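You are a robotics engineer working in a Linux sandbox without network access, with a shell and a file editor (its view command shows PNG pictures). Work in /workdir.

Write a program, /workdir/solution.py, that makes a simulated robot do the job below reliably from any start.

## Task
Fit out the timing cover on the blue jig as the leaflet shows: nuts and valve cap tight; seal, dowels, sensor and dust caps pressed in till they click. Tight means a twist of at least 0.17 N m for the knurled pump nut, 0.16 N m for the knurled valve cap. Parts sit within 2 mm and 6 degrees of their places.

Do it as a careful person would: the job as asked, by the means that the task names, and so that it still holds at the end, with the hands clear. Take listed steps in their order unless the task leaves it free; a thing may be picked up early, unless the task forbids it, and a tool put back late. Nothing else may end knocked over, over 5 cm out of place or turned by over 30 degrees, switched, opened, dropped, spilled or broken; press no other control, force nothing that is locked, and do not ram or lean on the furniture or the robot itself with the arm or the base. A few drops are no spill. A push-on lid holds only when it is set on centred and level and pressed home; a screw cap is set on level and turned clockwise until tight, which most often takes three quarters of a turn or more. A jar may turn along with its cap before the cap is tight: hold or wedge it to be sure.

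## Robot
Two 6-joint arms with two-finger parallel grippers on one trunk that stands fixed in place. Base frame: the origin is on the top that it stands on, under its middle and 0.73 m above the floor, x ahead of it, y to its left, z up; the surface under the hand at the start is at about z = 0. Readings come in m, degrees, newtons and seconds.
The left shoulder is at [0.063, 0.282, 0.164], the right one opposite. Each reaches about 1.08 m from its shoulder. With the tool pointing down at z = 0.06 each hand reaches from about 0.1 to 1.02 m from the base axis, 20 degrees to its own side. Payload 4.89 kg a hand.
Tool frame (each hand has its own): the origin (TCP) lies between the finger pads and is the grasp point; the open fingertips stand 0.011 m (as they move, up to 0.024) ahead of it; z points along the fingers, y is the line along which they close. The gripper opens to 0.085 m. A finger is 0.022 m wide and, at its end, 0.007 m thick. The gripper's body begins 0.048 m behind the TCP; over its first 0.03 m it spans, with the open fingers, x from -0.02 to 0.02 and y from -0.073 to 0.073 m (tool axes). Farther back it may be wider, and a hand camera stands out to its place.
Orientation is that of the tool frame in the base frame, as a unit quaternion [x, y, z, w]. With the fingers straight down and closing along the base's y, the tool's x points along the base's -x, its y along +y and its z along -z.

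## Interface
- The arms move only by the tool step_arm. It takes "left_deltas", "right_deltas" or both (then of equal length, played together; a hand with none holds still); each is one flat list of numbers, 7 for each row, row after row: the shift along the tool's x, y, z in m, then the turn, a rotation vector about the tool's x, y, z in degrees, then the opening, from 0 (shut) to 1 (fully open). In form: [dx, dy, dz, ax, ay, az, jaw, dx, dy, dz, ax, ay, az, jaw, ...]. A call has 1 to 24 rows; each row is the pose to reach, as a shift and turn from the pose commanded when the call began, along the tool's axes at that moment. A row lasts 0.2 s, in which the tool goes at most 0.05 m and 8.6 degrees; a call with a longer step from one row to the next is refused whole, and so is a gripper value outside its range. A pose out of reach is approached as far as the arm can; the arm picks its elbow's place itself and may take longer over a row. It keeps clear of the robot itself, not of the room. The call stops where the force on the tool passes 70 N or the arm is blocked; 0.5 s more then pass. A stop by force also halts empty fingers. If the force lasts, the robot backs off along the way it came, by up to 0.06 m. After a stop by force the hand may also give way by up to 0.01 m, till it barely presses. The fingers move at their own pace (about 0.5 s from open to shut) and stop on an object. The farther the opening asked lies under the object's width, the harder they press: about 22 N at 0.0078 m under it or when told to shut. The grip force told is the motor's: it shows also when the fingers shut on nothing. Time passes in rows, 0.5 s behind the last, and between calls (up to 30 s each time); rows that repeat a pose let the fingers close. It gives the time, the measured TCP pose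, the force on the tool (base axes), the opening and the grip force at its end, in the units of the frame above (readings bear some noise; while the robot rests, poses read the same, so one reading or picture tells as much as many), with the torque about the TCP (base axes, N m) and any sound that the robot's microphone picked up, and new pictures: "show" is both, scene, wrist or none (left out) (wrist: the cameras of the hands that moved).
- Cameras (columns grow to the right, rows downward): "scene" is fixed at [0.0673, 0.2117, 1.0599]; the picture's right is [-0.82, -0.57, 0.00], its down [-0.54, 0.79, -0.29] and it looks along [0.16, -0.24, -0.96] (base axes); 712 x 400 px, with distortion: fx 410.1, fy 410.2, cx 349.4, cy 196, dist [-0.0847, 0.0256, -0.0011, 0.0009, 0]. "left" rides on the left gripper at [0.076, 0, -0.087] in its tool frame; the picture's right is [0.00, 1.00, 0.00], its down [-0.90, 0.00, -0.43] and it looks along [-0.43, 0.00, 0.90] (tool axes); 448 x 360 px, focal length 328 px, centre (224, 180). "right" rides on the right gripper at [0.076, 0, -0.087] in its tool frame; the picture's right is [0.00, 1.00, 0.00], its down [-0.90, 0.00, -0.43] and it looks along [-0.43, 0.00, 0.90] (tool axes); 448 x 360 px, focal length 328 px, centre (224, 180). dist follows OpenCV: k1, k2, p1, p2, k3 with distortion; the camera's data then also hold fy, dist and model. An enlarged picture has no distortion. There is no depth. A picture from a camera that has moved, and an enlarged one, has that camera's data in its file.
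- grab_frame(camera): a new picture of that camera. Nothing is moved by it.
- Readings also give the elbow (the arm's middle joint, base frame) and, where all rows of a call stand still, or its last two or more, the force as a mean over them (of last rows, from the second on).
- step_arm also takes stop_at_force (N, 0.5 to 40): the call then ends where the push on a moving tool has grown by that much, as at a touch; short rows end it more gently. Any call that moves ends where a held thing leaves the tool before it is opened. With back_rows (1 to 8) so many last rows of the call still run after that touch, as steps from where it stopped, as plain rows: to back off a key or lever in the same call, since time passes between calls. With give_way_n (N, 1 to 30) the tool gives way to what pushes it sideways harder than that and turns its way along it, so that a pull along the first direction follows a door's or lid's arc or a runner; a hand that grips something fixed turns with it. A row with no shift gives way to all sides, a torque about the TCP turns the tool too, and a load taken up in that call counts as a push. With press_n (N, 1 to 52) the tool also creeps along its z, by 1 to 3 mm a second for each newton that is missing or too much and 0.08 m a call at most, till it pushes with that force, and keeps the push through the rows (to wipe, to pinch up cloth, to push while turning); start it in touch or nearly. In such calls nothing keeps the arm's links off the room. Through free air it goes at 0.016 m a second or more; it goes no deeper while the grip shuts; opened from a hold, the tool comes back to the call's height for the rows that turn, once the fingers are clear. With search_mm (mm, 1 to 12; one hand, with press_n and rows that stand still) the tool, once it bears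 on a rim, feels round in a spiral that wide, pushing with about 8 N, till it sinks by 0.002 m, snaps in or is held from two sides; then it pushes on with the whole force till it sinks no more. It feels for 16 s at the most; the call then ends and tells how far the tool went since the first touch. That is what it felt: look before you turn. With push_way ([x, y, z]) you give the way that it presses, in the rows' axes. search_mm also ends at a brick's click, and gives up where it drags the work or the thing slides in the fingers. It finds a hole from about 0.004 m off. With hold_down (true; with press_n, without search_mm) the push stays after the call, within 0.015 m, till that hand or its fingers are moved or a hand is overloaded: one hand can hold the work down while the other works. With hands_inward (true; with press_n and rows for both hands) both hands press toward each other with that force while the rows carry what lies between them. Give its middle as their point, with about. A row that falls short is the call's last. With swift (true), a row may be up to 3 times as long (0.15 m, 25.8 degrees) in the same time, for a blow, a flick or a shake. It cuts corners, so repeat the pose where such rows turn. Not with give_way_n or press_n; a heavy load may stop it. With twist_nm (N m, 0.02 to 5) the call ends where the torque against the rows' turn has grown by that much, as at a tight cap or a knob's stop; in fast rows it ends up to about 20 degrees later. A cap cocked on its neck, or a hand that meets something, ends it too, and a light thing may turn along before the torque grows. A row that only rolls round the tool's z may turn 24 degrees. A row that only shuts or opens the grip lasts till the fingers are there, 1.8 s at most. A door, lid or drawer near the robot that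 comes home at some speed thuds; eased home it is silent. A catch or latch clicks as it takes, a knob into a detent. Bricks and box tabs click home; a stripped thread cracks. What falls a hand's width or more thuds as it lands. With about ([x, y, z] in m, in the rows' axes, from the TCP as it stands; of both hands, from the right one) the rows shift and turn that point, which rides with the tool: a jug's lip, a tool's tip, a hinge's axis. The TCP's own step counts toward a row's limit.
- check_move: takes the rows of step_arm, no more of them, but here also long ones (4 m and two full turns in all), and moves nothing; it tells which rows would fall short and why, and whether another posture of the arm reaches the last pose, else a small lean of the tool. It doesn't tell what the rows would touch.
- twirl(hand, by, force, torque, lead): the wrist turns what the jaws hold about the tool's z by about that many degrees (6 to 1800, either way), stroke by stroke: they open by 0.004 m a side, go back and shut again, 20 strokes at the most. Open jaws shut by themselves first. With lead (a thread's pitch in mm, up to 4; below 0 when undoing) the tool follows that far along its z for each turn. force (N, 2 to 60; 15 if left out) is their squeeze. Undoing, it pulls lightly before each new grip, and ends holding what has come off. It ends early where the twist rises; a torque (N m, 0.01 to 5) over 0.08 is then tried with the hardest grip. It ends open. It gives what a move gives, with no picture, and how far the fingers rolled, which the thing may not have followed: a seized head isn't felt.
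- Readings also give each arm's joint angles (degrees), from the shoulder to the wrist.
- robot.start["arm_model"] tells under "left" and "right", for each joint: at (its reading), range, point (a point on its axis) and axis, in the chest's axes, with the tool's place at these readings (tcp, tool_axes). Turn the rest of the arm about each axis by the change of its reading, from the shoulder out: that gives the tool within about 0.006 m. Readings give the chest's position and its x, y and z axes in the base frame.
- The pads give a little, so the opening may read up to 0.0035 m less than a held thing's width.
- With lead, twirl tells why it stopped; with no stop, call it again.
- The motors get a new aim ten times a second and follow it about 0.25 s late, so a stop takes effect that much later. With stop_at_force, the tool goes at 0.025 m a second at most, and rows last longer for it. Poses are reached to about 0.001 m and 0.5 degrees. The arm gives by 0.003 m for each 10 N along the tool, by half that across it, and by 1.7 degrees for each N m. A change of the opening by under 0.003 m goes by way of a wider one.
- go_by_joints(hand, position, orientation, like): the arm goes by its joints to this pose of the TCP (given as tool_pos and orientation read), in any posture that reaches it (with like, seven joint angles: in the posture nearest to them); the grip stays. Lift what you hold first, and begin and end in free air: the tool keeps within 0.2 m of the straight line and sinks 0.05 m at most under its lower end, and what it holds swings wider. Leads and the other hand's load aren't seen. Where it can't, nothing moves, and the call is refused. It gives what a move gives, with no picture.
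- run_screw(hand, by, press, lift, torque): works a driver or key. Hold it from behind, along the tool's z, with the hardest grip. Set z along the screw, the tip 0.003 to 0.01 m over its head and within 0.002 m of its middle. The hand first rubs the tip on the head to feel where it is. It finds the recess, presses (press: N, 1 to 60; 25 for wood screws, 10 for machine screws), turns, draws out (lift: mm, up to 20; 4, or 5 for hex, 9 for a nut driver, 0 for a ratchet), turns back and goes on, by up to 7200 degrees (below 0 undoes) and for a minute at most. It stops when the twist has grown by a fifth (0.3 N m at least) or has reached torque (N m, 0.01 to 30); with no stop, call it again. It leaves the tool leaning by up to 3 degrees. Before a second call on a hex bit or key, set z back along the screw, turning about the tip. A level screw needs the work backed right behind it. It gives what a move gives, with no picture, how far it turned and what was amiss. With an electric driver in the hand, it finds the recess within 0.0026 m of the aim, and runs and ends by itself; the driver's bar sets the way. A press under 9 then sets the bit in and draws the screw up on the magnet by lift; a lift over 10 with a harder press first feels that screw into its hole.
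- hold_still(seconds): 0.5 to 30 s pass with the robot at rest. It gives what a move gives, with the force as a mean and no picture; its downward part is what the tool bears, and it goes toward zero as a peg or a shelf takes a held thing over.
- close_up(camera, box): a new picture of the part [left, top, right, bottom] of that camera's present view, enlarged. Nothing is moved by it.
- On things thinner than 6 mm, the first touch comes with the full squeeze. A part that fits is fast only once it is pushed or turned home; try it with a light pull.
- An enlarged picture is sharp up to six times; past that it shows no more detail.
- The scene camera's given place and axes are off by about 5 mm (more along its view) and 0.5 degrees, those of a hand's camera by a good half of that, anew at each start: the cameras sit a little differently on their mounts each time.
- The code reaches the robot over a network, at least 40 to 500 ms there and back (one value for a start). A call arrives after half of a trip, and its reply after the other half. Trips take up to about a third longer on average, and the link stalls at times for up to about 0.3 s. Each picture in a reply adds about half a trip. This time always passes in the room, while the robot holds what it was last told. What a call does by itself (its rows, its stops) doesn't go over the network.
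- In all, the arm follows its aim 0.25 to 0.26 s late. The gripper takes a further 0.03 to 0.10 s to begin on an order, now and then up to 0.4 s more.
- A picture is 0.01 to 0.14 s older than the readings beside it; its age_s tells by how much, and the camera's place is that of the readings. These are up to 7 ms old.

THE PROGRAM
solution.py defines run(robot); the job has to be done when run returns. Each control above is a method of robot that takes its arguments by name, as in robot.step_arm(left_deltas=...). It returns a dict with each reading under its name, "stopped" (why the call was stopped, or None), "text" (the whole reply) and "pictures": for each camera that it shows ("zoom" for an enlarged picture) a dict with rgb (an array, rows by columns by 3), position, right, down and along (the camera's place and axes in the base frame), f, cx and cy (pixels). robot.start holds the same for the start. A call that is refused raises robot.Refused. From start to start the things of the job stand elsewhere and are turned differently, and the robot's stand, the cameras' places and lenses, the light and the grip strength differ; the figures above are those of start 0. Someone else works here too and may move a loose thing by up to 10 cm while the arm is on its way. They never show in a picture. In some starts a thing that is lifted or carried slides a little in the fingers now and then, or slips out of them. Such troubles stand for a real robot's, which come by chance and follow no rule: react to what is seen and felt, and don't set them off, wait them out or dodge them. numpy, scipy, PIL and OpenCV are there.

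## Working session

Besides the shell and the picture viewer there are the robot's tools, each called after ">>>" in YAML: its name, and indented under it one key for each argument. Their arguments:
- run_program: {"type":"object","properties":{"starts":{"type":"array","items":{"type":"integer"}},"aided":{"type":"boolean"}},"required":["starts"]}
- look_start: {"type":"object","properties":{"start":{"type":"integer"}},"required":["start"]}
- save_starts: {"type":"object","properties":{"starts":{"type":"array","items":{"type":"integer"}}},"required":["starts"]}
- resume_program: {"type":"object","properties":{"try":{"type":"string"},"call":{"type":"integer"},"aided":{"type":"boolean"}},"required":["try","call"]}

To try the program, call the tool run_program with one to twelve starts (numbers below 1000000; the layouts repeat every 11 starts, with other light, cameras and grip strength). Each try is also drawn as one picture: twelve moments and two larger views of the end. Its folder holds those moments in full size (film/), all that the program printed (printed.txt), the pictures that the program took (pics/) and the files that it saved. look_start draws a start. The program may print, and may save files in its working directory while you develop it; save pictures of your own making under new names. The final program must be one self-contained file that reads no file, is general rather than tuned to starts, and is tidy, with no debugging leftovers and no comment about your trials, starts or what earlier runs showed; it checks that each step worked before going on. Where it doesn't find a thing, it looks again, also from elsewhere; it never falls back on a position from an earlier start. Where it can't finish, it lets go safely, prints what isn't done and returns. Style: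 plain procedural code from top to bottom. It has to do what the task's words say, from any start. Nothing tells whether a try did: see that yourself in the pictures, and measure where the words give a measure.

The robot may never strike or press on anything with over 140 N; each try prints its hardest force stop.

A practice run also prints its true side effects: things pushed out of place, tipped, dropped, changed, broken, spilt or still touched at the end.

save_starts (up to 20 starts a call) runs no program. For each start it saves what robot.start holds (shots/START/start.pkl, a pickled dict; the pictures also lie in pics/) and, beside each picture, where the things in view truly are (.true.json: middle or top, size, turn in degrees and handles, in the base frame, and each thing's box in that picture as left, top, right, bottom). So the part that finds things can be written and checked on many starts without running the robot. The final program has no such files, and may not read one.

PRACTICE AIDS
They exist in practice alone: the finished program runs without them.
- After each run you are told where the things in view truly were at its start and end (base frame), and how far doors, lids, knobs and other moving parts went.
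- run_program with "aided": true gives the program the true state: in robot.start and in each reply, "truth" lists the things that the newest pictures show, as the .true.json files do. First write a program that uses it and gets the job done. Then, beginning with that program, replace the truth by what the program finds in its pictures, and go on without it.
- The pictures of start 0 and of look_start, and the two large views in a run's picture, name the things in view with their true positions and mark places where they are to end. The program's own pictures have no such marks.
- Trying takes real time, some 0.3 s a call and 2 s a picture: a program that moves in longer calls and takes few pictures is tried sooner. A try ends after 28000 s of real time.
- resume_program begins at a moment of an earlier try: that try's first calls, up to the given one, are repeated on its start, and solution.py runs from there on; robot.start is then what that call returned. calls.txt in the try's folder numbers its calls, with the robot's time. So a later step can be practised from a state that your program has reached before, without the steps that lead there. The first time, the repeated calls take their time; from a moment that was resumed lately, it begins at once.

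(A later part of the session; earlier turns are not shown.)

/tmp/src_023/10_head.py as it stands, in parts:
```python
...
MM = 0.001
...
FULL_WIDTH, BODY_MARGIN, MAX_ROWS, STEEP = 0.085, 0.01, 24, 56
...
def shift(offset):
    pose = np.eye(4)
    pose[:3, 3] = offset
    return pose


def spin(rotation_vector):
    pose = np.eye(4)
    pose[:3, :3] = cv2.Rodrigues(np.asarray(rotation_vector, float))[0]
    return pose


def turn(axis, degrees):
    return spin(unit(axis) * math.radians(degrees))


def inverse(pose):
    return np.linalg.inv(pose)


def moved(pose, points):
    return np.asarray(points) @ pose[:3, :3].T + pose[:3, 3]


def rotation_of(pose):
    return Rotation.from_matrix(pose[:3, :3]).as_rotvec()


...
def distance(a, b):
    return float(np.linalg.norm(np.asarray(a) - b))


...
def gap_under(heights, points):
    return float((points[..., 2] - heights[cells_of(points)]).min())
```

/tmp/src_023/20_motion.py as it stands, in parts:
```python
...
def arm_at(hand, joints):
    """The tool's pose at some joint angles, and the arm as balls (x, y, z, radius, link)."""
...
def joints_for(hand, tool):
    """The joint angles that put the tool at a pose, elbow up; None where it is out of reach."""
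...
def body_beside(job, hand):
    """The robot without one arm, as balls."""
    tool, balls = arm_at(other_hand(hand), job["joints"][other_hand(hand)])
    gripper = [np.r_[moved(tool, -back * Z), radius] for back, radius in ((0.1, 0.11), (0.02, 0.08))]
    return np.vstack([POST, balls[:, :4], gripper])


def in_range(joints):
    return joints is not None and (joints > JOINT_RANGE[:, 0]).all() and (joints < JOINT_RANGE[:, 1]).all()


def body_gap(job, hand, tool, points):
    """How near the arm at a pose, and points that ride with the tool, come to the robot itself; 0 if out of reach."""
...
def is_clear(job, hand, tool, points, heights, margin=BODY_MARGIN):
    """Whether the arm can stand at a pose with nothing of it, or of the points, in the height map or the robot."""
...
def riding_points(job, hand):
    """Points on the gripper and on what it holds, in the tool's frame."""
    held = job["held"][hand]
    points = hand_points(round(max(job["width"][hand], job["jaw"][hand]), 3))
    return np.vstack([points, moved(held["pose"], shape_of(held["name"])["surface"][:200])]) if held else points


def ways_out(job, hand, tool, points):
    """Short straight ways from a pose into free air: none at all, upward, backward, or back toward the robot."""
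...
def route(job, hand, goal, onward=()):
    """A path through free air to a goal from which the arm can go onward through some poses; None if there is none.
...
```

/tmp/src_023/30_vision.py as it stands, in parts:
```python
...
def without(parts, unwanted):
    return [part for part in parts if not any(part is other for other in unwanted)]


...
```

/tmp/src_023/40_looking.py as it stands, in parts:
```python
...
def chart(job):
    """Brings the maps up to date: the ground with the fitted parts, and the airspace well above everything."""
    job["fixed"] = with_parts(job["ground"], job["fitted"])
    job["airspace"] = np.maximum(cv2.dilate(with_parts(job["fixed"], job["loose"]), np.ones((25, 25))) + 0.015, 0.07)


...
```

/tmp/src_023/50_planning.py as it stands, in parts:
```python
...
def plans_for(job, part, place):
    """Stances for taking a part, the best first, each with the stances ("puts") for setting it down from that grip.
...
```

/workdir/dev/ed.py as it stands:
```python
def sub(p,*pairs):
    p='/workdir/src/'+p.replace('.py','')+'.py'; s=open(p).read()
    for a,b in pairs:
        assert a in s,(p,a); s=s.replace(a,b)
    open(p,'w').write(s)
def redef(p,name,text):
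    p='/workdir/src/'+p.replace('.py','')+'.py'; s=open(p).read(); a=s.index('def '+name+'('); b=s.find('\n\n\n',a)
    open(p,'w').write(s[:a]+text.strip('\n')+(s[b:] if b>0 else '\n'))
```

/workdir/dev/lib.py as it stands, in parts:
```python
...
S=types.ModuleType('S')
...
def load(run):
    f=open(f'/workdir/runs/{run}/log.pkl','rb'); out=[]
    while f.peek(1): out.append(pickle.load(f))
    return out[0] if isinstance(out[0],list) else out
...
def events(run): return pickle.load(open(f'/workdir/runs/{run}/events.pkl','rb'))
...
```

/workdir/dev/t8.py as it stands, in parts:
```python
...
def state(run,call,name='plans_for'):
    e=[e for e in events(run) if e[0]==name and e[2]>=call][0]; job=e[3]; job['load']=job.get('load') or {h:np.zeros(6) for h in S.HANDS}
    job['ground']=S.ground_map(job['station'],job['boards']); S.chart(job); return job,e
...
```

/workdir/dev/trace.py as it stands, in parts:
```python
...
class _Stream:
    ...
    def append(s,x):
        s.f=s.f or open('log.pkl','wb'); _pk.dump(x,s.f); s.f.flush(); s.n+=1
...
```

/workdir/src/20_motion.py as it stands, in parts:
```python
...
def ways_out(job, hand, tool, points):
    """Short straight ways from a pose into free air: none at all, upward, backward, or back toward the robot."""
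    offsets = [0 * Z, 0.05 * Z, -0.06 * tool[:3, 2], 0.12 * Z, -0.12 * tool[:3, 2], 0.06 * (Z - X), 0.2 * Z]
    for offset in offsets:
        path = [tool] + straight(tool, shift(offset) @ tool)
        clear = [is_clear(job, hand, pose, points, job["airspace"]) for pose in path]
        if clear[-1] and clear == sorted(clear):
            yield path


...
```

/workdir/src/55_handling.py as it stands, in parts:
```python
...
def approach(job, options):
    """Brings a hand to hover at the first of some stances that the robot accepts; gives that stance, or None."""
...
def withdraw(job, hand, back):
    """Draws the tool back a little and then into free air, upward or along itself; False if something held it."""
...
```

View /workdir/pics/slips.png

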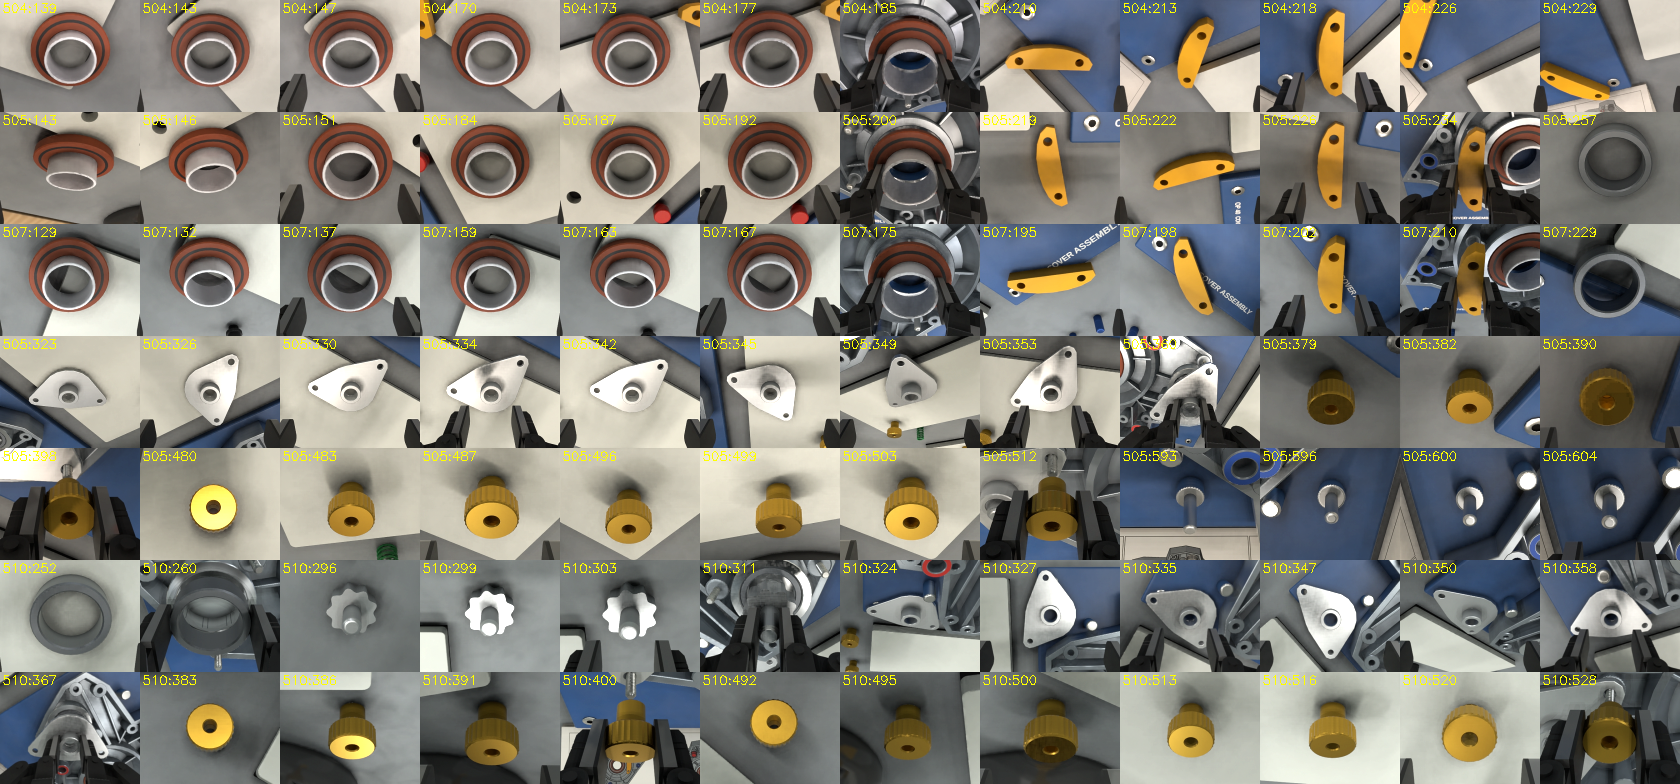

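>>> run_program:
  starts: [7001,7002,7003,7004,7005,7006,7007,7008,7009,7010]

```text
start 7001: the program ran to its end; ended at 1909 s after 884 calls; force stops 0; side effects: none; picture: runs/025_start7001/film.png
truly, at the start (base frame, m): pump liner middle [0.47, -0.29, 0.021], turned 96.0 degrees; pump rotor middle [0.331, -0.53, 0.028], turned 180.0 degrees; pump flange middle [0.184, -0.515, 0.02], turned -174.0 degrees; chain guide middle [0.186, 0.009, 0.019], turned -104.0 degrees; valve piston middle [0.371, -0.413, 0.036], turned 83.0 degrees; valve spring middle [0.298, -0.466, 0.029], turned -26.0 degrees; crank seal middle [0.388, 0.33, 0.015], turned 4.0 degrees; crank sensor middle [0.161, -0.071, 0.022], turned 46.0 degrees; knurled valve cap middle [0.487, -0.174, 0.025], turned -174.0 degrees; blued dowel middle [0.556, 0.14, 0.013], turned -163.0 degrees; blued dowel middle [0.154, 0.078, 0.013], turned -153.0 degrees; dust cap middle [0.298, 0.313, 0.011], turned -111.0 degrees; knurled pump nut middle [0.266, -0.548, 0.013], turned -59.0 degrees; knurled pump nut middle [0.497, -0.505, 0.013], turned 43.0 degrees; leaflet middle [0.637, -0.11, 0.133], turned -90.0 degrees; parts board middle [0.338, 0.2, 0.008], turned -90.0 degrees
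truly, at the end (base frame, m): chain guide middle [0.349, -0.029, 0.05], turned -90.0 degrees; crank sensor middle [0.457, -0.071, 0.063], turned 21.0 degrees; knurled valve cap middle [0.219, -0.123, 0.054], turned -111.0 degrees; dust cap middle [0.247, -0.175, 0.053], turned -153.0 degrees; gripper body middle [0.228, -0.98, 0.032], turned -90.0 degrees; blue air coupling middle [0.253, -0.68, 0.022], turned 90.0 degrees
The pump nut is tight at 0.36 N m.
The pump nut is tight at 0.29 N m.
The valve cap is tight at 0.41 N m.
The timing cover is fitted out.

start 7002: the program ran to its end; ended at 1758 s after 739 calls; force stops 0; side effects: none; picture: runs/025_start7002/film.png
truly, at the start (base frame, m): pump liner middle [0.198, -0.251, 0.02], turned -142.0 degrees; pump rotor middle [0.315, -0.31, 0.037], turned 126.0 degrees; pump flange middle [0.435, -0.244, 0.024], turned -4.0 degrees; chain guide middle [0.272, 0.441, 0.007], turned -38.0 degrees; valve piston middle [0.331, -0.22, 0.021], turned -143.0 degrees; valve spring middle [0.155, -0.171, 0.014], turned 95.0 degrees; crank seal middle [0.25, 0.161, 0.027], turned -163.0 degrees; crank sensor middle [0.055, 0.293, 0.022], turned 155.0 degrees; knurled valve cap middle [0.229, -0.144, 0.025], turned 91.0 degrees; blued dowel middle [0.529, 0.272, 0.013], turned 7.0 degrees; blued dowel middle [0.519, 0.236, 0.013], turned -87.0 degrees; dust cap middle [0.055, 0.102, 0.011], turned 49.0 degrees; dust cap middle [0.521, 0.337, 0.011], turned -149.0 degrees; knurled pump nut middle [0.313, -0.419, 0.013], turned -37.0 degrees; knurled pump nut middle [0.386, -0.442, 0.013], turned -63.0 degrees; leaflet middle [0.637, -0.01, 0.133], turned -90.0 degrees
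truly, at the end (base frame, m): pump rotor middle [0.349, -0.135, 0.047], turned 150.0 degrees; pump flange middle [0.358, -0.13, 0.052], turned -90.0 degrees; chain guide middle [0.349, 0.071, 0.05], turned -90.0 degrees; crank seal middle [0.349, 0.007, 0.046], turned -175.0 degrees; crank sensor middle [0.457, 0.029, 0.063], turned 89.0 degrees; knurled valve cap middle [0.219, -0.023, 0.054], turned 121.0 degrees; blued dowel middle [0.351, 0.119, 0.053], turned -14.0 degrees; blued dowel middle [0.448, -0.029, 0.053], turned -120.0 degrees; dust cap middle [0.247, -0.075, 0.054], turned 60.0 degrees; dust cap middle [0.401, -0.069, 0.053], turned 160.0 degrees; knurled pump nut middle [0.396, -0.138, 0.061], turned 39.0 degrees; knurled pump nut middle [0.319, -0.101, 0.061], turned 55.0 degrees; gripper body middle [0.228, -0.88, 0.032], turned -90.0 degrees
The pump nut is tight at 0.40 N m.
The pump nut is tight at 0.36 N m.
The valve cap is tight at 0.54 N m.
The timing cover is fitted out.

start 7003: the program ran to its end; ended at 1767 s after 813 calls; force stops 0; side effects: none; picture: runs/025_start7003/film.png
truly, at the start (base frame, m): pump liner middle [0.494, -0.131, 0.021], turned -179.0 degrees; pump rotor middle [0.462, -0.22, 0.034], turned -123.0 degrees; pump flange middle [0.313, -0.332, 0.024], turned 89.0 degrees; chain guide middle [0.476, 0.121, 0.021], turned 162.0 degrees; valve piston middle [0.36, -0.052, 0.033], turned 41.0 degrees; valve spring middle [0.496, -0.403, 0.014], turned 57.0 degrees; crank seal middle [0.281, 0.384, 0.015], turned 102.0 degrees; crank sensor middle [0.167, 0.251, 0.022], turned -47.0 degrees; blued dowel middle [0.36, 0.345, 0.013], turned 10.0 degrees; blued dowel middle [0.486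, 0.334, 0.013], turned -164.0 degrees; knurled pump nut middle [0.41, -0.398, 0.028], turned -62.0 degrees; leaflet middle [0.637, -0.06, 0.133], turned -90.0 degrees; parts board middle [0.368, 0.221, 0.008], turned -87.0 degrees
truly, at the end (base frame, m): valve piston middle [0.219, -0.073, 0.039], turned 12.0 degrees; knurled valve cap middle [0.219, -0.073, 0.054], turned 39.0 degrees; dust cap middle [0.247, -0.125, 0.053], turned -64.0 degrees; dust cap middle [0.401, -0.119, 0.053], turned -69.0 degrees; gripper body middle [0.228, -0.93, 0.032], turned -90.0 degrees; red air coupling middle [0.253, -0.72, 0.022], turned 90.0 degrees
The pump nut is tight at 0.39 N m.
The pump nut is tight at 0.47 N m.
The valve cap is tight at 0.38 N m.
The timing cover is fitted out.

start 7004: the program ran to its end; ended at 1478 s after 724 calls; force stops 0; side effects: none; picture: runs/025_start7004/film.png
truly, at the start (base frame, m): pump liner middle [0.409, -0.44, 0.009], turned 43.0 degrees; pump rotor middle [0.448, -0.188, 0.034], turned -113.0 degrees; pump flange middle [0.288, -0.269, 0.024], turned -35.0 degrees; chain guide middle [0.157, 0.308, 0.015], turned -97.0 degrees; valve piston middle [0.496, -0.115, 0.033], turned -38.0 degrees; valve spring middle [0.515, -0.356, 0.014], turned -91.0 degrees; crank seal middle [0.412, 0.259, 0.03], turned 165.0 degrees; crank sensor middle [0.196, 0.472, 0.022], turned -34.0 degrees; knurled valve cap middle [0.161, -0.264, 0.013], turned -152.0 degrees; blued dowel middle [0.506, 0.271, 0.013], turned 51.0 degrees; blued dowel middle [0.28, 0.209, 0.013], turned -27.0 degrees; dust cap middle [0.249, 0.426, 0.011], turned -150.0 degrees; dust cap middle [0.151, 0.102, 0.011], turned 119.0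 degrees; knurled pump nut middle [0.311, -0.434, 0.013], turned 46.0 degrees; knurled pump nut middle [0.213, -0.168, 0.025], turned -3.0 degrees; leaflet middle [0.637, -0.01, 0.133], turned -90.0 degrees
truly, at the end (base frame, m): pump rotor middle [0.349, -0.135, 0.047], turned -90.0 degrees; pump flange middle [0.357, -0.131, 0.052], turned -90.0 degrees; chain guide middle [0.349, 0.07, 0.05], turned -90.0 degrees; crank seal middle [0.349, 0.007, 0.046], turned 130.0 degrees; crank sensor middle [0.457, 0.029, 0.063], turned -151.0 degrees; knurled valve cap middle [0.219, -0.023, 0.054], turned -132.0 degrees; blued dowel middle [0.351, 0.119, 0.053], turned -33.0 degrees; dust cap middle [0.247, -0.075, 0.053], turned 90.0 degrees; dust cap middle [0.401, -0.069, 0.053], turned 127.0 degrees; knurled pump nut middle [0.396, -0.138, 0.061], turned 149.0 degrees; knurled pump nut middle [0.319, -0.101, 0.061], turned -8.0 degrees; gripper body middle [0.228, -0.88, 0.032], turned -90.0 degrees
The pump nut is tight at 0.40 N m.
The pump nut is tight at 0.37 N m.
The valve cap is tight at 0.60 N m.
The timing cover is fitted out.

start 7005: the program ran to its end; ended at 1539 s after 785 calls; force stops 0; side effects: none; picture: runs/025_start7005/film.png
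truly, at the start (base frame, m): pump liner middle [0.457, -0.047, 0.021], turned 23.0 degrees; pump rotor middle [0.236, -0.264, 0.022], turned -46.0 degrees; pump flange middle [0.413, -0.183, 0.024], turned 78.0 degrees; chain guide middle [0.464, 0.274, 0.02], turned 137.0 degrees; valve piston middle [0.227, 0.052, 0.038], turned 125.0 degrees; valve spring middle [0.288, -0.197, 0.029], turned 151.0 degrees; crank seal middle [0.443, 0.45, 0.03], turned 25.0 degrees; crank sensor middle [0.158, 0.261, 0.022], turned 45.0 degrees; knurled valve cap middle [0.141, -0.131, 0.013], turned 171.0 degrees; dust cap middle [0.093, 0.143, 0.011], turned -45.0 degrees; dust cap middle [0.134, -0.041, 0.011], turned 150.0 degrees; knurled pump nut middle [0.209, -0.007, 0.025], turned 102.0 degrees; knurled pump nut middle [0.438, -0.358, 0.013], turned 29.0 degrees; leaflet middle [0.637, 0.09, 0.133], turned -90.0 degrees; parts board middle [0.4, -0.257, 0.008], turned -94.0 degrees
truly, at the end (base frame, m): pump rotor middle [0.349, -0.035, 0.047], turned -50.0 degrees; pump flange middle [0.358, -0.03, 0.052], turned -90.0 degrees; chain guide middle [0.349, 0.17, 0.05], turned -90.0 degrees; crank seal middle [0.349, 0.107, 0.046], turned -28.0 degrees; crank sensor middle [0.457, 0.129, 0.063], turned 10.0 degrees; knurled valve cap middle [0.219, 0.077, 0.054], turned 176.0 degrees; blued dowel middle [0.351, 0.219, 0.053], turned -112.0 degrees; blued dowel middle [0.448, 0.071, 0.053], turned 158.0 degrees; dust cap middle [0.401, 0.031, 0.053], turned -27.0 degrees; dust cap middle [0.247, 0.025, 0.053], turned 143.0 degrees; knurled pump nut middle [0.319, -0.001, 0.061], turned 76.0 degrees; knurled pump nut middle [0.396, -0.038, 0.061], turned 48.0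 degrees; gripper body middle [0.228, -0.78, 0.032], turned -90.0 degrees
The pump nut is tight at 0.37 N m.
The pump nut is tight at 0.39 N m.
The valve cap is tight at 0.49 N m.
The timing cover is fitted out.

start 7006: the program ran to its end; ended at 1960 s after 856 calls; force stops 0; side effects: none; picture: runs/025_start7006/film.png
truly, at the start (base frame, m): pump liner middle [0.516, -0.48, 0.009], turned -170.0 degrees; pump rotor middle [0.501, -0.381, 0.022], turned -91.0 degrees; pump flange middle [0.327, -0.36, 0.024], turned -15.0 degrees; chain guide middle [0.154, 0.101, 0.007], turned -80.0 degrees; valve piston middle [0.492, -0.157, 0.033], turned 124.0 degrees; crank seal middle [0.284, 0.309, 0.024], turned 154.0 degrees; crank sensor middle [0.059, 0.157, 0.022], turned 69.0 degrees; knurled valve cap middle [0.172, -0.177, 0.02], turned 19.0 degrees; blued dowel middle [0.517, 0.258, 0.013], turned 104.0 degrees; blued dowel middle [0.482, 0.333, 0.013], turned -131.0 degrees; dust cap middle [0.353, 0.103, 0.011], turned 172.0 degrees; dust cap middle [0.542, 0.143, 0.011], turned -117.0 degrees; knurled pump nut middle [0.154, -0.279, 0.013], turned -180.0 degrees; leaflet middle [0.637, -0.11, 0.133], turned -90.0 degrees; parts board middle [0.338, 0.2, 0.008], turned -90.0 degrees
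truly, at the end (base frame, m): pump rotor middle [0.349, -0.235, 0.047], turned -50.0 degrees; pump flange middle [0.357, -0.229, 0.052], turned -90.0 degrees; chain guide middle [0.349, -0.03, 0.05], turned -90.0 degrees; crank seal middle [0.349, -0.093, 0.046], turned 76.0 degrees; crank sensor middle [0.457, -0.071, 0.063], turned 93.0 degrees; knurled valve cap middle [0.219, -0.123, 0.054], turned 32.0 degrees; blued dowel middle [0.351, 0.019, 0.053], turned 51.0 degrees; blued dowel middle [0.448, -0.129, 0.053], turned -180.0 degrees; dust cap middle [0.401, -0.169, 0.053], turned 154.0 degrees; dust cap middle [0.247, -0.175, 0.053], turned -157.0 degrees; knurled pump nut middle [0.319, -0.201, 0.061], turned 179.0 degrees; knurled pump nut middle [0.396, -0.238, 0.061], turned 169.0 degrees; gripper body middle [0.228, -0.98, 0.032], turned -90.0 degrees
The pump nut is tight at 0.40 N m.
The pump nut is tight at 0.36 N m.
The valve cap is tight at 0.75 N m.
The dowel slipped out of the fingers.
The dowel slipped out of the fingers.
The timing cover is fitted out.

start 7007: the program ran to its end; ended at 1699 s after 811 calls; force stops 0; side effects: none; picture: runs/025_start7007/film.png
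truly, at the start (base frame, m): pump liner middle [0.235, -0.294, 0.021], turned 52.0 degrees; pump rotor middle [0.179, -0.532, 0.022], turned 105.0 degrees; pump flange middle [0.144, -0.171, 0.016], turned 105.0 degrees; chain guide middle [0.434, 0.159, 0.022], turned -77.0 degrees; valve piston middle [0.233, -0.519, 0.021], turned 3.0 degrees; valve spring middle [0.272, -0.55, 0.014], turned -29.0 degrees; crank seal middle [0.401, 0.274, 0.03], turned 96.0 degrees; knurled valve cap middle [0.313, -0.398, 0.028], turned -18.0 degrees; blued dowel middle [0.386, 0.111, 0.013], turned 83.0 degrees; blued dowel middle [0.1, 0.064, 0.013], turned -149.0 degrees; dust cap middle [0.082, 0.113, 0.011], turned -138.0 degrees; dust cap middle [0.143, 0.126, 0.011], turned 112.0 degrees; knurled pump nut middle [0.495, -0.401, 0.013], turned 103.0 degrees; knurled pump nut middle [0.452, -0.256, 0.025], turned 64.0 degrees; leaflet middle [0.637, -0.11, 0.133], turned -90.0 degrees
truly, at the end (base frame, m): pump rotor middle [0.349, -0.234, 0.047], turned -168.0 degrees; pump flange middle [0.357, -0.23, 0.052], turned -90.0 degrees; chain guide middle [0.349, -0.03, 0.05], turned -90.0 degrees; crank seal middle [0.349, -0.093, 0.046], turned 48.0 degrees; crank sensor middle [0.457, -0.071, 0.063], turned 127.0 degrees; knurled valve cap middle [0.219, -0.123, 0.054], turned 54.0 degrees; blued dowel middle [0.351, 0.019, 0.053], turned 86.0 degrees; blued dowel middle [0.448, -0.129, 0.053], turned -128.0 degrees; dust cap middle [0.401, -0.169, 0.053], turned -131.0 degrees; dust cap middle [0.247, -0.175, 0.053], turned 97.0 degrees; knurled pump nut middle [0.396, -0.238, 0.061], turned 105.0 degrees; knurled pump nut middle [0.319, -0.201, 0.061], turned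 86.0 degrees; gripper body middle [0.228, -0.98, 0.032], turned -90.0 degrees
The pump nut is tight at 0.36 N m.
The pump nut is tight at 0.37 N m.
The valve spring slipped out of the fingers.
The valve spring slipped out of the fingers.
The valve cap is tight at 0.42 N m.
The dowel slipped out of the fingers.
The timing cover is fitted out.

start 7008: the program ran to its end; ended at 1720 s after 782 calls; force stops 0; side effects: none; picture: runs/025_start7008/film.png
truly, at the start (base frame, m): pump liner middle [0.466, 0.287, 0.018], turned 171.0 degrees; pump rotor middle [0.335, 0.118, 0.037], turned -24.0 degrees; pump flange middle [0.357, 0.246, 0.024], turned -23.0 degrees; chain guide middle [0.195, 0.613, 0.019], turned -31.0 degrees; valve piston middle [0.176, 0.164, 0.021], turned 120.0 degrees; valve spring middle [0.229, 0.087, 0.014], turned 142.0 degrees; crank seal middle [0.441, 0.877, 0.03], turned 154.0 degrees; crank sensor middle [0.346, 0.967, 0.022], turned 13.0 degrees; knurled valve cap middle [0.516, 0.136, 0.013], turned -157.0 degrees; blued dowel middle [0.066, 0.675, 0.013], turned 27.0 degrees; blued dowel middle [0.081, 0.619, 0.013], turned -45.0 degrees; dust cap middle [0.564, 0.816, 0.011], turned 82.0 degrees; dust cap middle [0.109, 0.83, 0.011], turned 175.0 degrees; knurled pump nut middle [0.146, 0.243, 0.013], turned 14.0 degrees; knurled pump nut middle [0.408, 0.052, 0.013], turned 102.0 degrees; nylon finger pad middle [0.398, -0.09, 0.026], turned 90.0 degrees
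truly, at the end (base frame, m): pump rotor middle [0.349, 0.365, 0.047], turned -11.0 degrees; pump flange middle [0.357, 0.37, 0.052], turned -90.0 degrees; chain guide middle [0.349, 0.571, 0.05], turned -90.0 degrees; crank seal middle [0.349, 0.507, 0.046], turned 133.0 degrees; crank sensor middle [0.457, 0.529, 0.063], turned -25.0 degrees; knurled valve cap middle [0.219, 0.477, 0.054], turned 13.0 degrees; blued dowel middle [0.351, 0.619, 0.053], turned -35.0 degrees; blued dowel middle [0.448, 0.471, 0.053], turned -94.0 degrees; dust cap middle [0.401, 0.431, 0.053], turned 61.0 degrees; dust cap middle [0.247, 0.425, 0.053], turned -172.0 degrees; knurled pump nut middle [0.319, 0.399, 0.061], turned -162.0 degrees; knurled pump nut middle [0.396, 0.362, 0.061], turned -167.0 degrees
The pump nut is tight at 0.36 N m.
The pump nut is tight at 0.30 N m.
The valve cap is tight at 0.37 N m.
The timing cover is fitted out.

start 7009: the program ran to its end; ended at 1663 s after 816 calls; force stops 0; side effects: none; picture: runs/025_start7009/film.png
truly, at the start (base frame, m): pump liner middle [0.483, -0.34, 0.022], turned -23.0 degrees; pump rotor middle [0.222, -0.238, 0.034], turned 103.0 degrees; pump flange middle [0.442, -0.56, 0.009], turned -5.0 degrees; valve piston middle [0.22, 0.009, 0.033], turned 45.0 degrees; valve spring middle [0.142, -0.152, 0.014], turned -16.0 degrees; crank seal middle [0.431, 0.086, 0.029], turned -124.0 degrees; crank sensor middle [0.083, 0.303, 0.022], turned 123.0 degrees; blued dowel middle [0.448, 0.34, 0.013], turned -88.0 degrees; blued dowel middle [0.513, 0.25, 0.013], turned -77.0 degrees; dust cap middle [0.106, 0.078, 0.011], turned 47.0 degrees; dust cap middle [0.124, -0.035, 0.011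], turned -99.0 degrees; knurled pump nut middle [0.312, -0.433, 0.028], turned 178.0 degrees; knurled pump nut middle [0.368, -0.418, 0.028], turned -68.0 degrees; leaflet middle [0.637, -0.11, 0.133], turned -90.0 degrees; parts board middle [0.338, 0.2, 0.008], turned -90.0 degrees
truly, at the end (base frame, m): pump rotor middle [0.349, -0.235, 0.047], turned 110.0 degrees; pump flange middle [0.357, -0.23, 0.052], turned -90.0 degrees; chain guide middle [0.349, -0.03, 0.05], turned -90.0 degrees; valve piston middle [0.219, -0.123, 0.039], turned 33.0 degrees; valve spring middle [0.219, -0.123, 0.044], turned -36.0 degrees; crank seal middle [0.349, -0.093, 0.046], turned -140.0 degrees; crank sensor middle [0.457, -0.071, 0.063], turned 66.0 degrees; knurled valve cap middle [0.219, -0.123, 0.054], turned -57.0 degrees; blued dowel middle [0.351, 0.019, 0.053], turned -110.0 degrees; dust cap middle [0.247, -0.175, 0.053], turned 41.0 degrees; dust cap middle [0.401, -0.169, 0.053], turned -139.0 degrees; knurled pump nut middle [0.319, -0.201, 0.061], turned -138.0 degrees; knurled pump nut middle [0.396, -0.238, 0.061], turned -64.0 degrees; gripper body middle [0.228, -0.98, 0.032], turned -90.0 degrees
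The pump nut is tight at 0.29 N m.
The pump nut is tight at 0.34 N m.
The valve cap is tight at 0.37 N m.
The timing cover is fitted out.

start 7010: the program ran to its end; ended at 504 s after 277 calls; force stops 0; side effects: none; picture: runs/025_start7010/film.png
truly, at the start (base frame, m): pump liner middle [0.382, -0.465, 0.024], turned 77.0 degrees; pump rotor middle [0.466, -0.257, 0.034], turned -5.0 degrees; pump flange middle [0.28, -0.345, 0.024], turned -63.0 degrees; chain guide middle [0.24, 0.067, 0.021], turned 8.0 degrees; valve piston middle [0.149, -0.473, 0.021], turned -127.0 degrees; valve spring middle [0.154, -0.513, 0.014], turned -126.0 degrees; crank seal middle [0.534, 0.178, 0.015], turned 131.0 degrees; knurled valve cap middle [0.555, -0.455, 0.017], turned -105.0 degrees; dust cap middle [0.105, -0.184, 0.011], turned 126.0 degrees; dust cap middle [0.298, 0.304, 0.011], turned -17.0 degrees; knurled pump nut middle [0.412, -0.32, 0.012], turned -180.0 degrees; knurled pump nut middle [0.399, -0.531, 0.013], turned -178.0 degrees; nylon finger pad middle [0.398, -0.69, 0.026], turned 90.0 degrees; centring ring middle [0.323, -0.685, 0.021], turned 90.0 degrees; nylon finger pad middle [0.398, -0.76, 0.026], turned 90.0 degrees; blue air coupling middle [0.253, -0.68, 0.022], turned 90.0 degrees
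truly, at the end (base frame, m): pump flange middle [0.28, -0.344, 0.024], turned -64.0 degrees; chain guide middle [0.349, -0.029, 0.05], turned -90.0 degrees; valve piston middle [0.149, -0.473, 0.021], turned -127.0 degrees; valve spring middle [0.154, -0.513, 0.014], turned -126.0 degrees; knurled valve cap middle [0.555, -0.455, 0.017], turned -105.0 degrees; dust cap middle [0.105, -0.184, 0.011], turned 126.0 degrees; dust cap middle [0.298, 0.304, 0.011], turned -17.0 degrees; knurled pump nut middle [0.399, -0.531, 0.013], turned -178.0 degrees; parts board middle [0.396, -0.417, 0.008], turned -90.0 degrees; blue air coupling middle [0.253, -0.68, 0.022], turned 90.0 degrees; centring ring middle [0.323, -0.685, 0.021], turned 90.0 degrees; nylon finger pad middle [0.398, -0.69, 0.026], turned 90.0 degrees; part sensor middle [0.253, -0.725, 0.019], turned 90.0 degrees; parts board middle [0.338, -0.725, 0.008], turned -90.0 degrees; red air coupling middle [0.253, -0.77, 0.022], turned 90.0 degrees; leaflet middle [0.637, -0.11, 0.133], turned -90.0 degrees
Not done: crank seal, chain guide, pump rotor, pump flange, pump nut, pump nut, valve piston, valve spring, valve cap, dowel, dowel, crank sensor, dust cap, dust cap
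```

```bash
cd /workdir/runs/025_start7010; tail -62 calls.txt | paste - - - ; ls pics/*.png | sort -t/ -k2 -n | tail -14; python - <<'EOF'
import glob,cv2,numpy as np,json
fs=sorted(glob.glob('pics/*.png'),key=lambda f:int(f.split('/')[-1].split('_')[0]))[-10:]
t=[]
for f in fs:
    j=json.load(open(f[:-4]+'.json')); print(f,np.round(j['position'],3),np.round(j['along'],2))
    im=cv2.convertScaleAbs(cv2.resize(cv2.imread(f),(300,240),interpolation=cv2.INTER_AREA),alpha=1.3); cv2.putText(im,f.split('/')[-1],(2,14),0,.5,(0,255,255),1); t.append(im)
cv2.imwrite('/workdir/pics/a.png',np.vstack([np.hstack(t[:5]),np.hstack(t[5:])]))
EOF
```

```text
216 310.5 s check_move	217 311.5 s step_arm	218 313.2 s step_arm
219 316.6 s step_arm	220 318.6 s step_arm	221 319.1 s check_move
222 320.4 s step_arm	223 320.5 s close_up	224 321.0 s check_move
225 323.4 s step_arm	226 323.5 s close_up	227 326.7 s check_move
228 328.0 s step_arm	229 329.6 s step_arm	230 329.7 s close_up
231 333.1 s step_arm	232 335.0 s step_arm	233 338.5 s step_arm
234 338.6 s check_move	235 340.6 s step_arm	236 343.0 s step_arm
237 343.0 s close_up	238 344.8 s step_arm	239 349.9 s step_arm
240 351.1 s step_arm	241 353.6 s step_arm	242 353.8 s check_move
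243 354.8 s step_arm	244 356.3 s step_arm	245 359.8 s step_arm
246 361.3 s step_arm	247 361.8 s check_move	248 363.4 s step_arm
249 363.4 s close_up	250 363.9 s check_move	251 366.4 s step_arm
252 366.5 s close_up	253 369.7 s check_move	254 371.9 s step_arm
255 371.9 s close_up	256 381.8 s check_move	257 384.6 s step_arm
258 385.2 s check_move	259 388.3 s step_arm	260 390.9 s step_arm
261 392.4 s step_arm	262 392.5 s close_up	263 395.9 s step_arm
264 397.8 s step_arm	265 397.9 s check_move	266 401.3 s step_arm
267 413.4 s step_arm	268 414.6 s step_arm	269 414.7 s check_move
270 417.6 s step_arm	271 419.2 s step_arm	272 421.1 s step_arm
273 427.9 s step_arm	274 458.9 s step_arm	275 464.5 s step_arm
276 495.5 s step_arm	277 503.5 s step_arm	
pics/188_zoom.png
pics/210_zoom.png
pics/213_zoom.png
pics/216_zoom.png
pics/220_zoom.png
pics/228_zoom.png
pics/255_zoom.png
pics/258_zoom.png
pics/262_zoom.png
pics/270_zoom.png
pics/283_zoom.png
pics/286_zoom.png
pics/289_zoom.png
pics/297_zoom.png
pics/220_zoom.png [ 0.427 -0.403  0.176] [-0.24 -0.35 -0.9 ]
pics/228_zoom.png [ 0.313 -0.17   0.168] [ 0.21 -0.37 -0.9 ]
pics/255_zoom.png [ 0.424 -0.182  0.214] [ 0.21 -0.37 -0.9 ]
pics/258_zoom.png [ 0.34  -0.303  0.182] [ 0.63  0.23 -0.74]
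pics/262_zoom.png [ 0.396 -0.29   0.192] [ 0.39  0.18 -0.9 ]
pics/270_zoom.png [ 0.277 -0.262  0.186] [ 0.4   0.15 -0.9 ]
pics/283_zoom.png [ 0.245 -0.353  0.222] [ 0.14  0.   -0.99]
pics/286_zoom.png [ 0.297 -0.222  0.172] [-0.12 -0.66 -0.74]
pics/289_zoom.png [ 0.408 -0.353  0.173] [-0.67  0.   -0.74]
pics/297_zoom.png [ 0.277 -0.274  0.179] [-0.02 -0.44 -0.9 ]
```

View /workdir/pics/a.png

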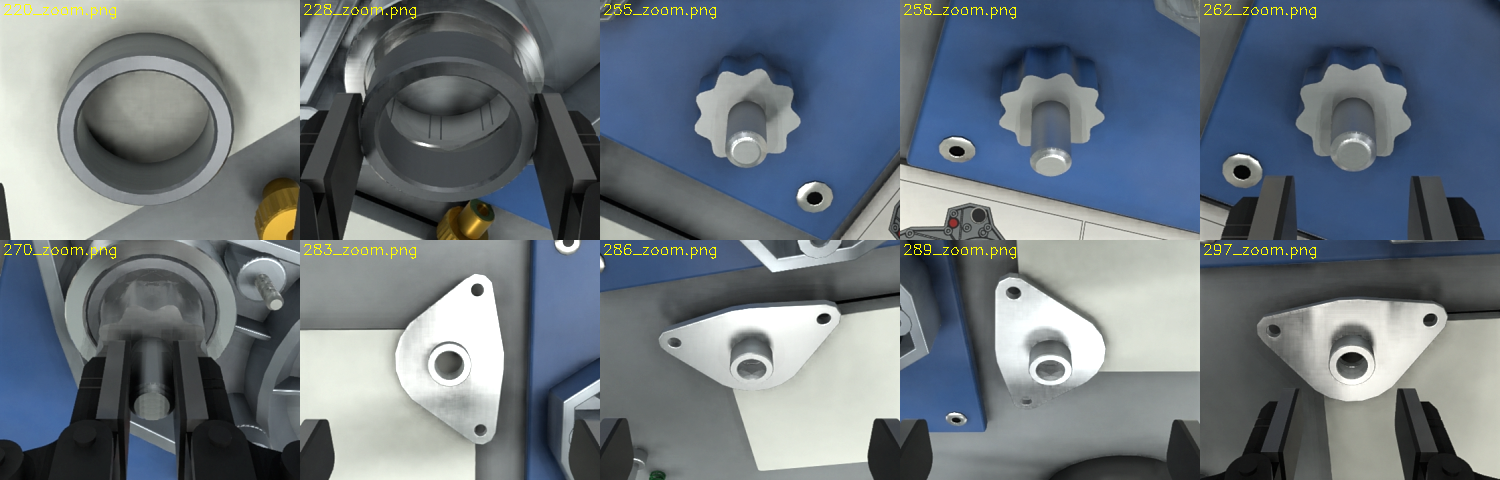

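View /workdir/runs/025_start7010/film.png

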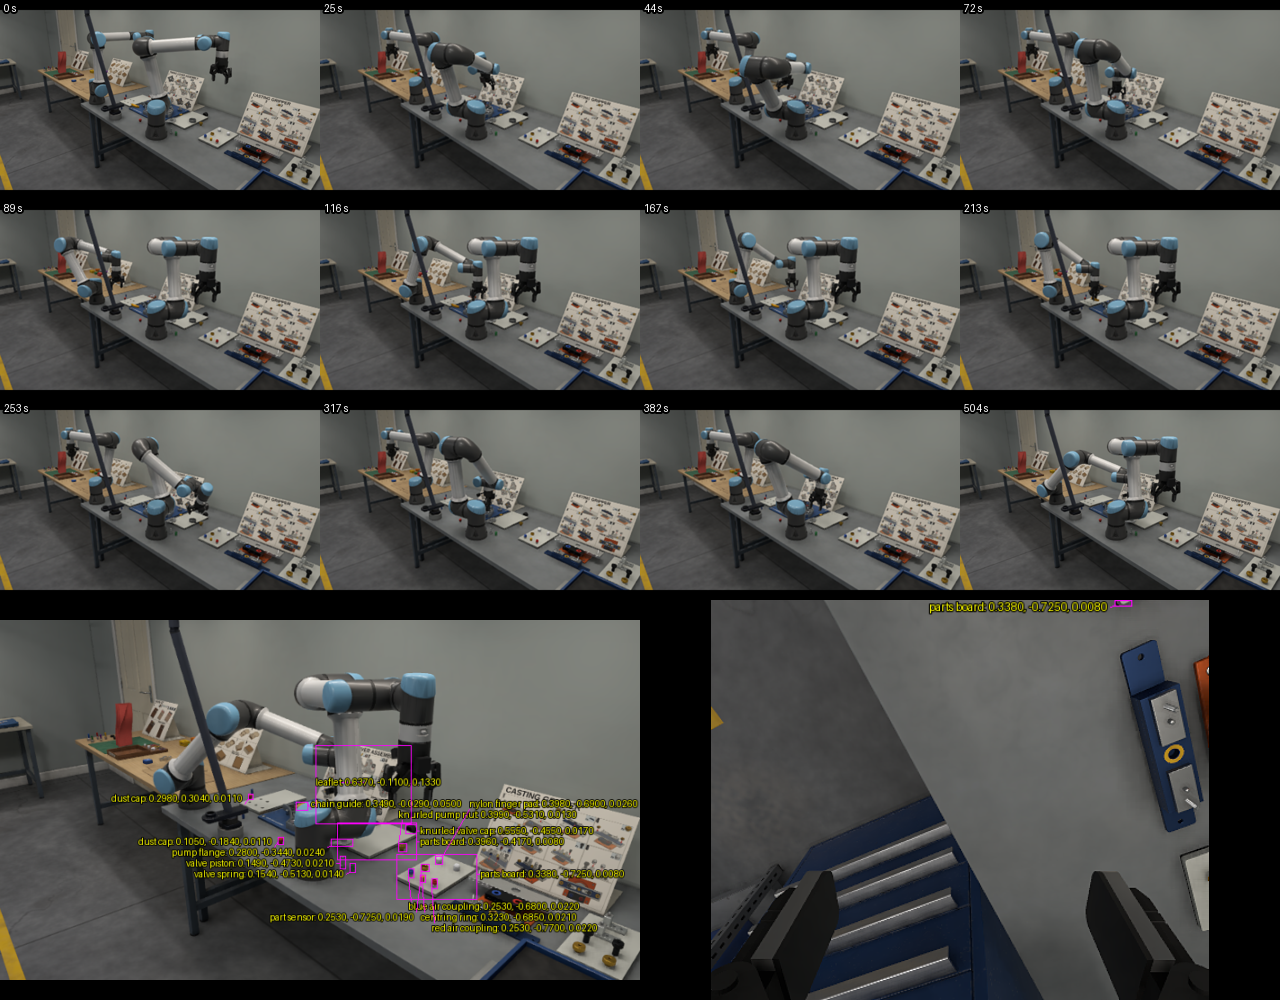

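```bash
cd /workdir/dev; cat > r4.py <<'EOF'
from t8 import *
import json
np.set_printoptions(precision=0,suppress=True,linewidth=200)
def setup():
    e=[e for e in events('014_start47') if e[0]=='plans_for' and e[4][0]['name']=='pump flange'][0]
    job,e=state('014_start47',e[2]); part,place=e[4]; part=min(job['loose'],key=lambda p:S.distance(p['pose'][:3,3],part['pose'][:3,3]))
    job['joints']={h:S.PARKED for h in S.HANDS}
    for h in S.HANDS: job['tool'][h]=S.arm_at(h,S.PARKED)[0]
    return job,part,place
S.can_follow=lambda *a:True
def gaps(job,hand,tool,points):
    joints=S.joints_for(hand,tool)
    if not S.in_range(joints): return 'range',None if joints is None else np.degrees(joints)
    arm, body = S.arm_at(hand, joints)[1], S.body_beside(job, hand)
    riding = np.column_stack([S.moved(tool, points[::5]), np.full(len(points[::5]), 0.01)])
    pairs = [(arm, body[:15]),(arm, body[15:]), (riding, body), (riding, arm[arm[:, 4] <= 4]), (arm[arm[:, 4] >= 5], arm[arm[:, 4] <= 2])]
    return np.array([(S.cdist(a[:, :3], b[:, :3]) - a[:, 3:4] - b[:, 3]).min() for a, b in pairs])*1000,np.degrees(joints),round(S.gap_under(job['airspace'],S.moved(tool,points))*1000),S.is_clear(job,hand,tool,points,job['airspace'])
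def play(job,hand,poses,*a,**k):
    job['tool'][hand]=poses[-1]; job['joints'][hand]=S.joints_for(hand,poses[-1]); return dict(stopped=None)
S.play=play
j=json.load(open('/workdir/runs/025_start7010/pics/297_zoom.json')); c=np.eye(4); c[:3]=np.column_stack([j[k] for k in('right','down','along','position')])
hover=S.shift(c[:3,3])@S.spin(S.rotation_of(c))@S.inverse(S.MOUNT); tool=hover@S.shift(.045*S.Z)
if __name__=='__main__':
    job,part,place=setup(); h='left'; job['width'][h]=job['jaw'][h]=.039; pts=S.riding_points(job,h)
    for t in hover,tool: print(t[:3,3]*1000,*gaps(job,h,t,pts))
    play(job,h,[tool]); S.withdraw(job,h,.025*S.Z); t=job['tool'][h]; print('out',t[:3,3]*1000,*gaps(job,h,t,pts))
    for off in (0.05*S.Z,0.06*(S.Z-S.X),.05*S.Y): print(off*1000,*gaps(job,h,S.shift(off)@t,pts))
    print(len(list(S.ways_out(job,h,t,pts))),S.route(job,h,S.arm_at(h,S.PARKED)[0]) is not None)
    job,part,place=setup()
    for p in S.plans_for(job,part,place)[:4]: print(p['hand'],p['grip']['pitch'],round(p['cost']),np.degrees(p['joints']),'seat' in p['puts'][0])
EOF
python r4.py
```

```text
[ 273. -351.   93.] [110.  11.  18.  83. 280.] [ 65.  47.  60. 108.  90. -28.] 1 True
[ 273. -351.   48.] [106.  22.  24.  83. 281.] [ 65.  50.  63. 113.  90. -28.] -44 False
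out [ 273. -351.   94.] [110.  11.  18.  83. 280.] [ 65.  47.  60. 108.  90. -28.] 2 True
[ 0.  0. 50.] [111.  -1.   5.  83. 279.] [ 65.  45.  56. 102.  90. -28.] 52 False
[-60.   0.  60.] [ 96. -24. -15.  85. 279.] [ 69.  43.  59. 102.  90. -24.] 62 False
[ 0. 50.  0.] [126.  52.  58.  83. 281.] [ 63.  41.  72. 113.  90. -30.] 2 True
1 True
left 0 14 [ 65.  50.  63. 113.  90. -28.] True
left 0 14 [ 65.  50.  63. 112.  90. -28.] True
left 0 15 [ 64.  50.  63. 113.  90. -68.] True
left 0 15 [ 64.  50.  63. 113.  90. -58.] True
```

```bash
cd /workdir/dev; cat > r5.py <<'EOF'
from r4 import *
S.follow=lambda job,hand,path:bool(play(job,hand,path)); S.creep=lambda job,hand,goal,*a,**k:not play(job,hand,[goal])
def trial(job,part,place):
    job['joints']={h:S.PARKED for h in S.HANDS}; job['held']=dict.fromkeys(S.HANDS); job['refused']=[]
    for h in S.HANDS: job['tool'][h]=S.arm_at(h,S.PARKED)[0]
    S.chart(job); plan=S.approach(job,S.plans_for(job,part,place)[:40])
    if not plan: return '...'
    h=plan['hand']; play(job,h,[plan['tool']]); job['jaw'][h]=job['width'][h]=plan['opening']
    S.withdraw(job,h,-.025*plan['tool'][:3,2]); free=S.route(job,h,S.arm_at(h,S.PARKED)[0]) is not None
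    play(job,h,[plan['tool']]); job['jaw'][h]=0; job['width'][h]=plan['grip']['width']; job['held'][h]=dict(name=part['name'],pose=S.inverse(plan['tool'])@plan['pose'])
    job['loose']=S.without(job['loose'],[part]); S.chart(job); S.withdraw(job,h,.02*S.Z)
    return h[0]+'X+'[free]+'X+'[S.approach(job,plan['puts'][:2]) is not None]
job,part,place=setup(); loose=S.without(job['loose'],[part]); t=time.time()
if sys.argv[1]=='a':
    for dx,dy in ((0,0),(3,3),(-3,-3),(-8,0),(10,10),(0,20),(20,-10)):
        p=dict(part,pose=S.shift((dx/1000,dy/1000,0))@part['pose']); job['loose']=loose+[p]; print(trial(job,p,place),end=' ',flush=True)
else:
    job,e=state('019_start404',179); part,place=e[4]
    for r in (135,170):
      for a in (-110,-80,-50):
        for yaw in (0,60,120):
            p=dict(part,pose=S.shift((.06+r/1000*np.cos(np.radians(a)),.42+r/1000*np.sin(np.radians(a)),0))@S.turn(S.Z,yaw)); job['loose']=[p]; print(trial(job,p,place),end=' ',flush=True)
print(round(time.time()-t))
EOF
(timeout 70 python r5.py b > /tmp/b0.txt 2>&1 &); timeout 70 python r5.py a; sleep 1; echo; echo before b; cat /tmp/b0.txt
python - <<'EOF'
from ed import *
sub('20_motion',('''    """Short straight ways from a pose into free air: none at all, upward, backward, or back toward the robot."""
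''','''    """Short straight ways from a pose into free air: none at all, upward, backward or, close by the robot, sideways."""
'''),('''0.06 * (Z - X), 0.2 * Z]
''','''0.06 * (Z - X), 0.2 * Z]
    cramped = body_gap(job, hand, tool, points) < 3 * BODY_MARGIN
    if cramped and gap_under(job["airspace"], moved(tool, points)) > -5 * MM:
        offsets += [0.02 * Z + 0.08 * side for side in (X, Y, -Y)]
'''))
EOF
(timeout 70 python r5.py b > /tmp/b1.txt 2>&1 &); timeout 70 python r5.py a; sleep 15; echo; cat /tmp/b0.txt; echo; cat /tmp/b1.txt
```

```text
l++ l++ l++ l++ r++ l++ r++ 40

before b
r++ r++ r++ l++ l++ l++ l++ r++ l++ r++ 55

r++ r++ r++ r++ r++ r++ r++ r++ r++ r++ r++ r++ r++ r++ r++ 
r++ r++ r++ r++ r++ r++ r++ r++ r++ r++ r++ r++ r++ r++ r++ r++ r++ r++ 39
```

```bash
cd /workdir/dev; cat > r6.py <<'EOF'
from r4 import *
import re
S.follow=lambda job,hand,path:bool(play(job,hand,path)); S.creep=lambda job,hand,goal,*a,**k:not play(job,hand,[goal])
if sys.argv[1]=='old': exec(re.search(r'def ways_out.*?\n\n\n',open('/tmp/solution_023.py').read(),re.S)[0],S.__dict__)
job,part,place=setup(); plan=S.plans_for(job,part,place)[0]; h='left'; rng=np.random.default_rng(0); loose=S.without(job['loose'],[part]); t0=time.time()
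print(plan['tool'][:3,3]*1000,plan['opening'],len(plan['puts']),np.degrees(plan['puts'][0]['joints']))
for k in range(8):
    job['joints']['right']=S.PARKED+rng.normal(0,.01,6); t=S.shift(np.r_[rng.normal(0,.003,2)-(.001,.002),0])@tool
    job['loose']=loose+[part]; S.chart(job); job['held'][h]=None; job['refused']=[]
    play(job,h,[t]); job['jaw'][h]=job['width'][h]=plan['opening']
    S.withdraw(job,h,.025*S.Z); pts=S.riding_points(job,h); a=round(S.body_gap(job,h,job['tool'][h],pts)*1000),len(list(S.ways_out(job,h,job['tool'][h],pts))),S.route(job,h,S.arm_at(h,S.PARKED)[0]) is not None
    play(job,h,[t]); job['jaw'][h]=0; job['width'][h]=plan['grip']['width']; job['held'][h]=dict(name=part['name'],pose=S.inverse(plan['tool'])@plan['pose'])
    job['loose']=loose; S.chart(job); S.withdraw(job,h,.02*S.Z); pts=S.riding_points(job,h)
    print(sys.argv[1],'empty',a,'held',round(S.body_gap(job,h,job['tool'][h],pts)*1000),len(list(S.ways_out(job,h,job['tool'][h],pts))),S.approach(job,plan['puts'][:2]) is not None,round(time.time()-t0),flush=True)
EOF
(timeout 60 python r6.py old > /tmp/b0.txt 2>&1 &); timeout 60 python r6.py new; sleep 5; cat /tmp/b0.txt
```

```text
[ 275. -349.   45.] 0.039 1 [ 55.  37.  81. 119.  90. -65.]
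new empty (13, 3, True) held 12 3 True 1
new empty (3, 2, True) held 2 2 True 2
new empty (8, 2, True) held 8 2 True 2
new empty (5, 2, True) held 5 2 True 3
new empty (15, 3, True) held 14 3 True 3
new empty (20, 3, True) held 20 3 True 4
new empty (8, 2, True) held 7 2 True 4
new empty (12, 3, True) held 11 3 True 5
[ 275. -349.   45.] 0.039 1 [ 55.  37.  81. 119.  90. -65.]
old empty (13, 1, True) held 12 1 True 1
old empty (3, 0, False) held 2 0 False 1
old empty (8, 0, False) held 8 0 False 1
old empty (5, 0, False) held 5 0 False 2
old empty (15, 1, True) held 14 1 True 2
old empty (20, 1, True) held 20 1 True 3
old empty (8, 0, False) held 7 0 False 3
old empty (12, 1, True) held 11 1 True 4
```

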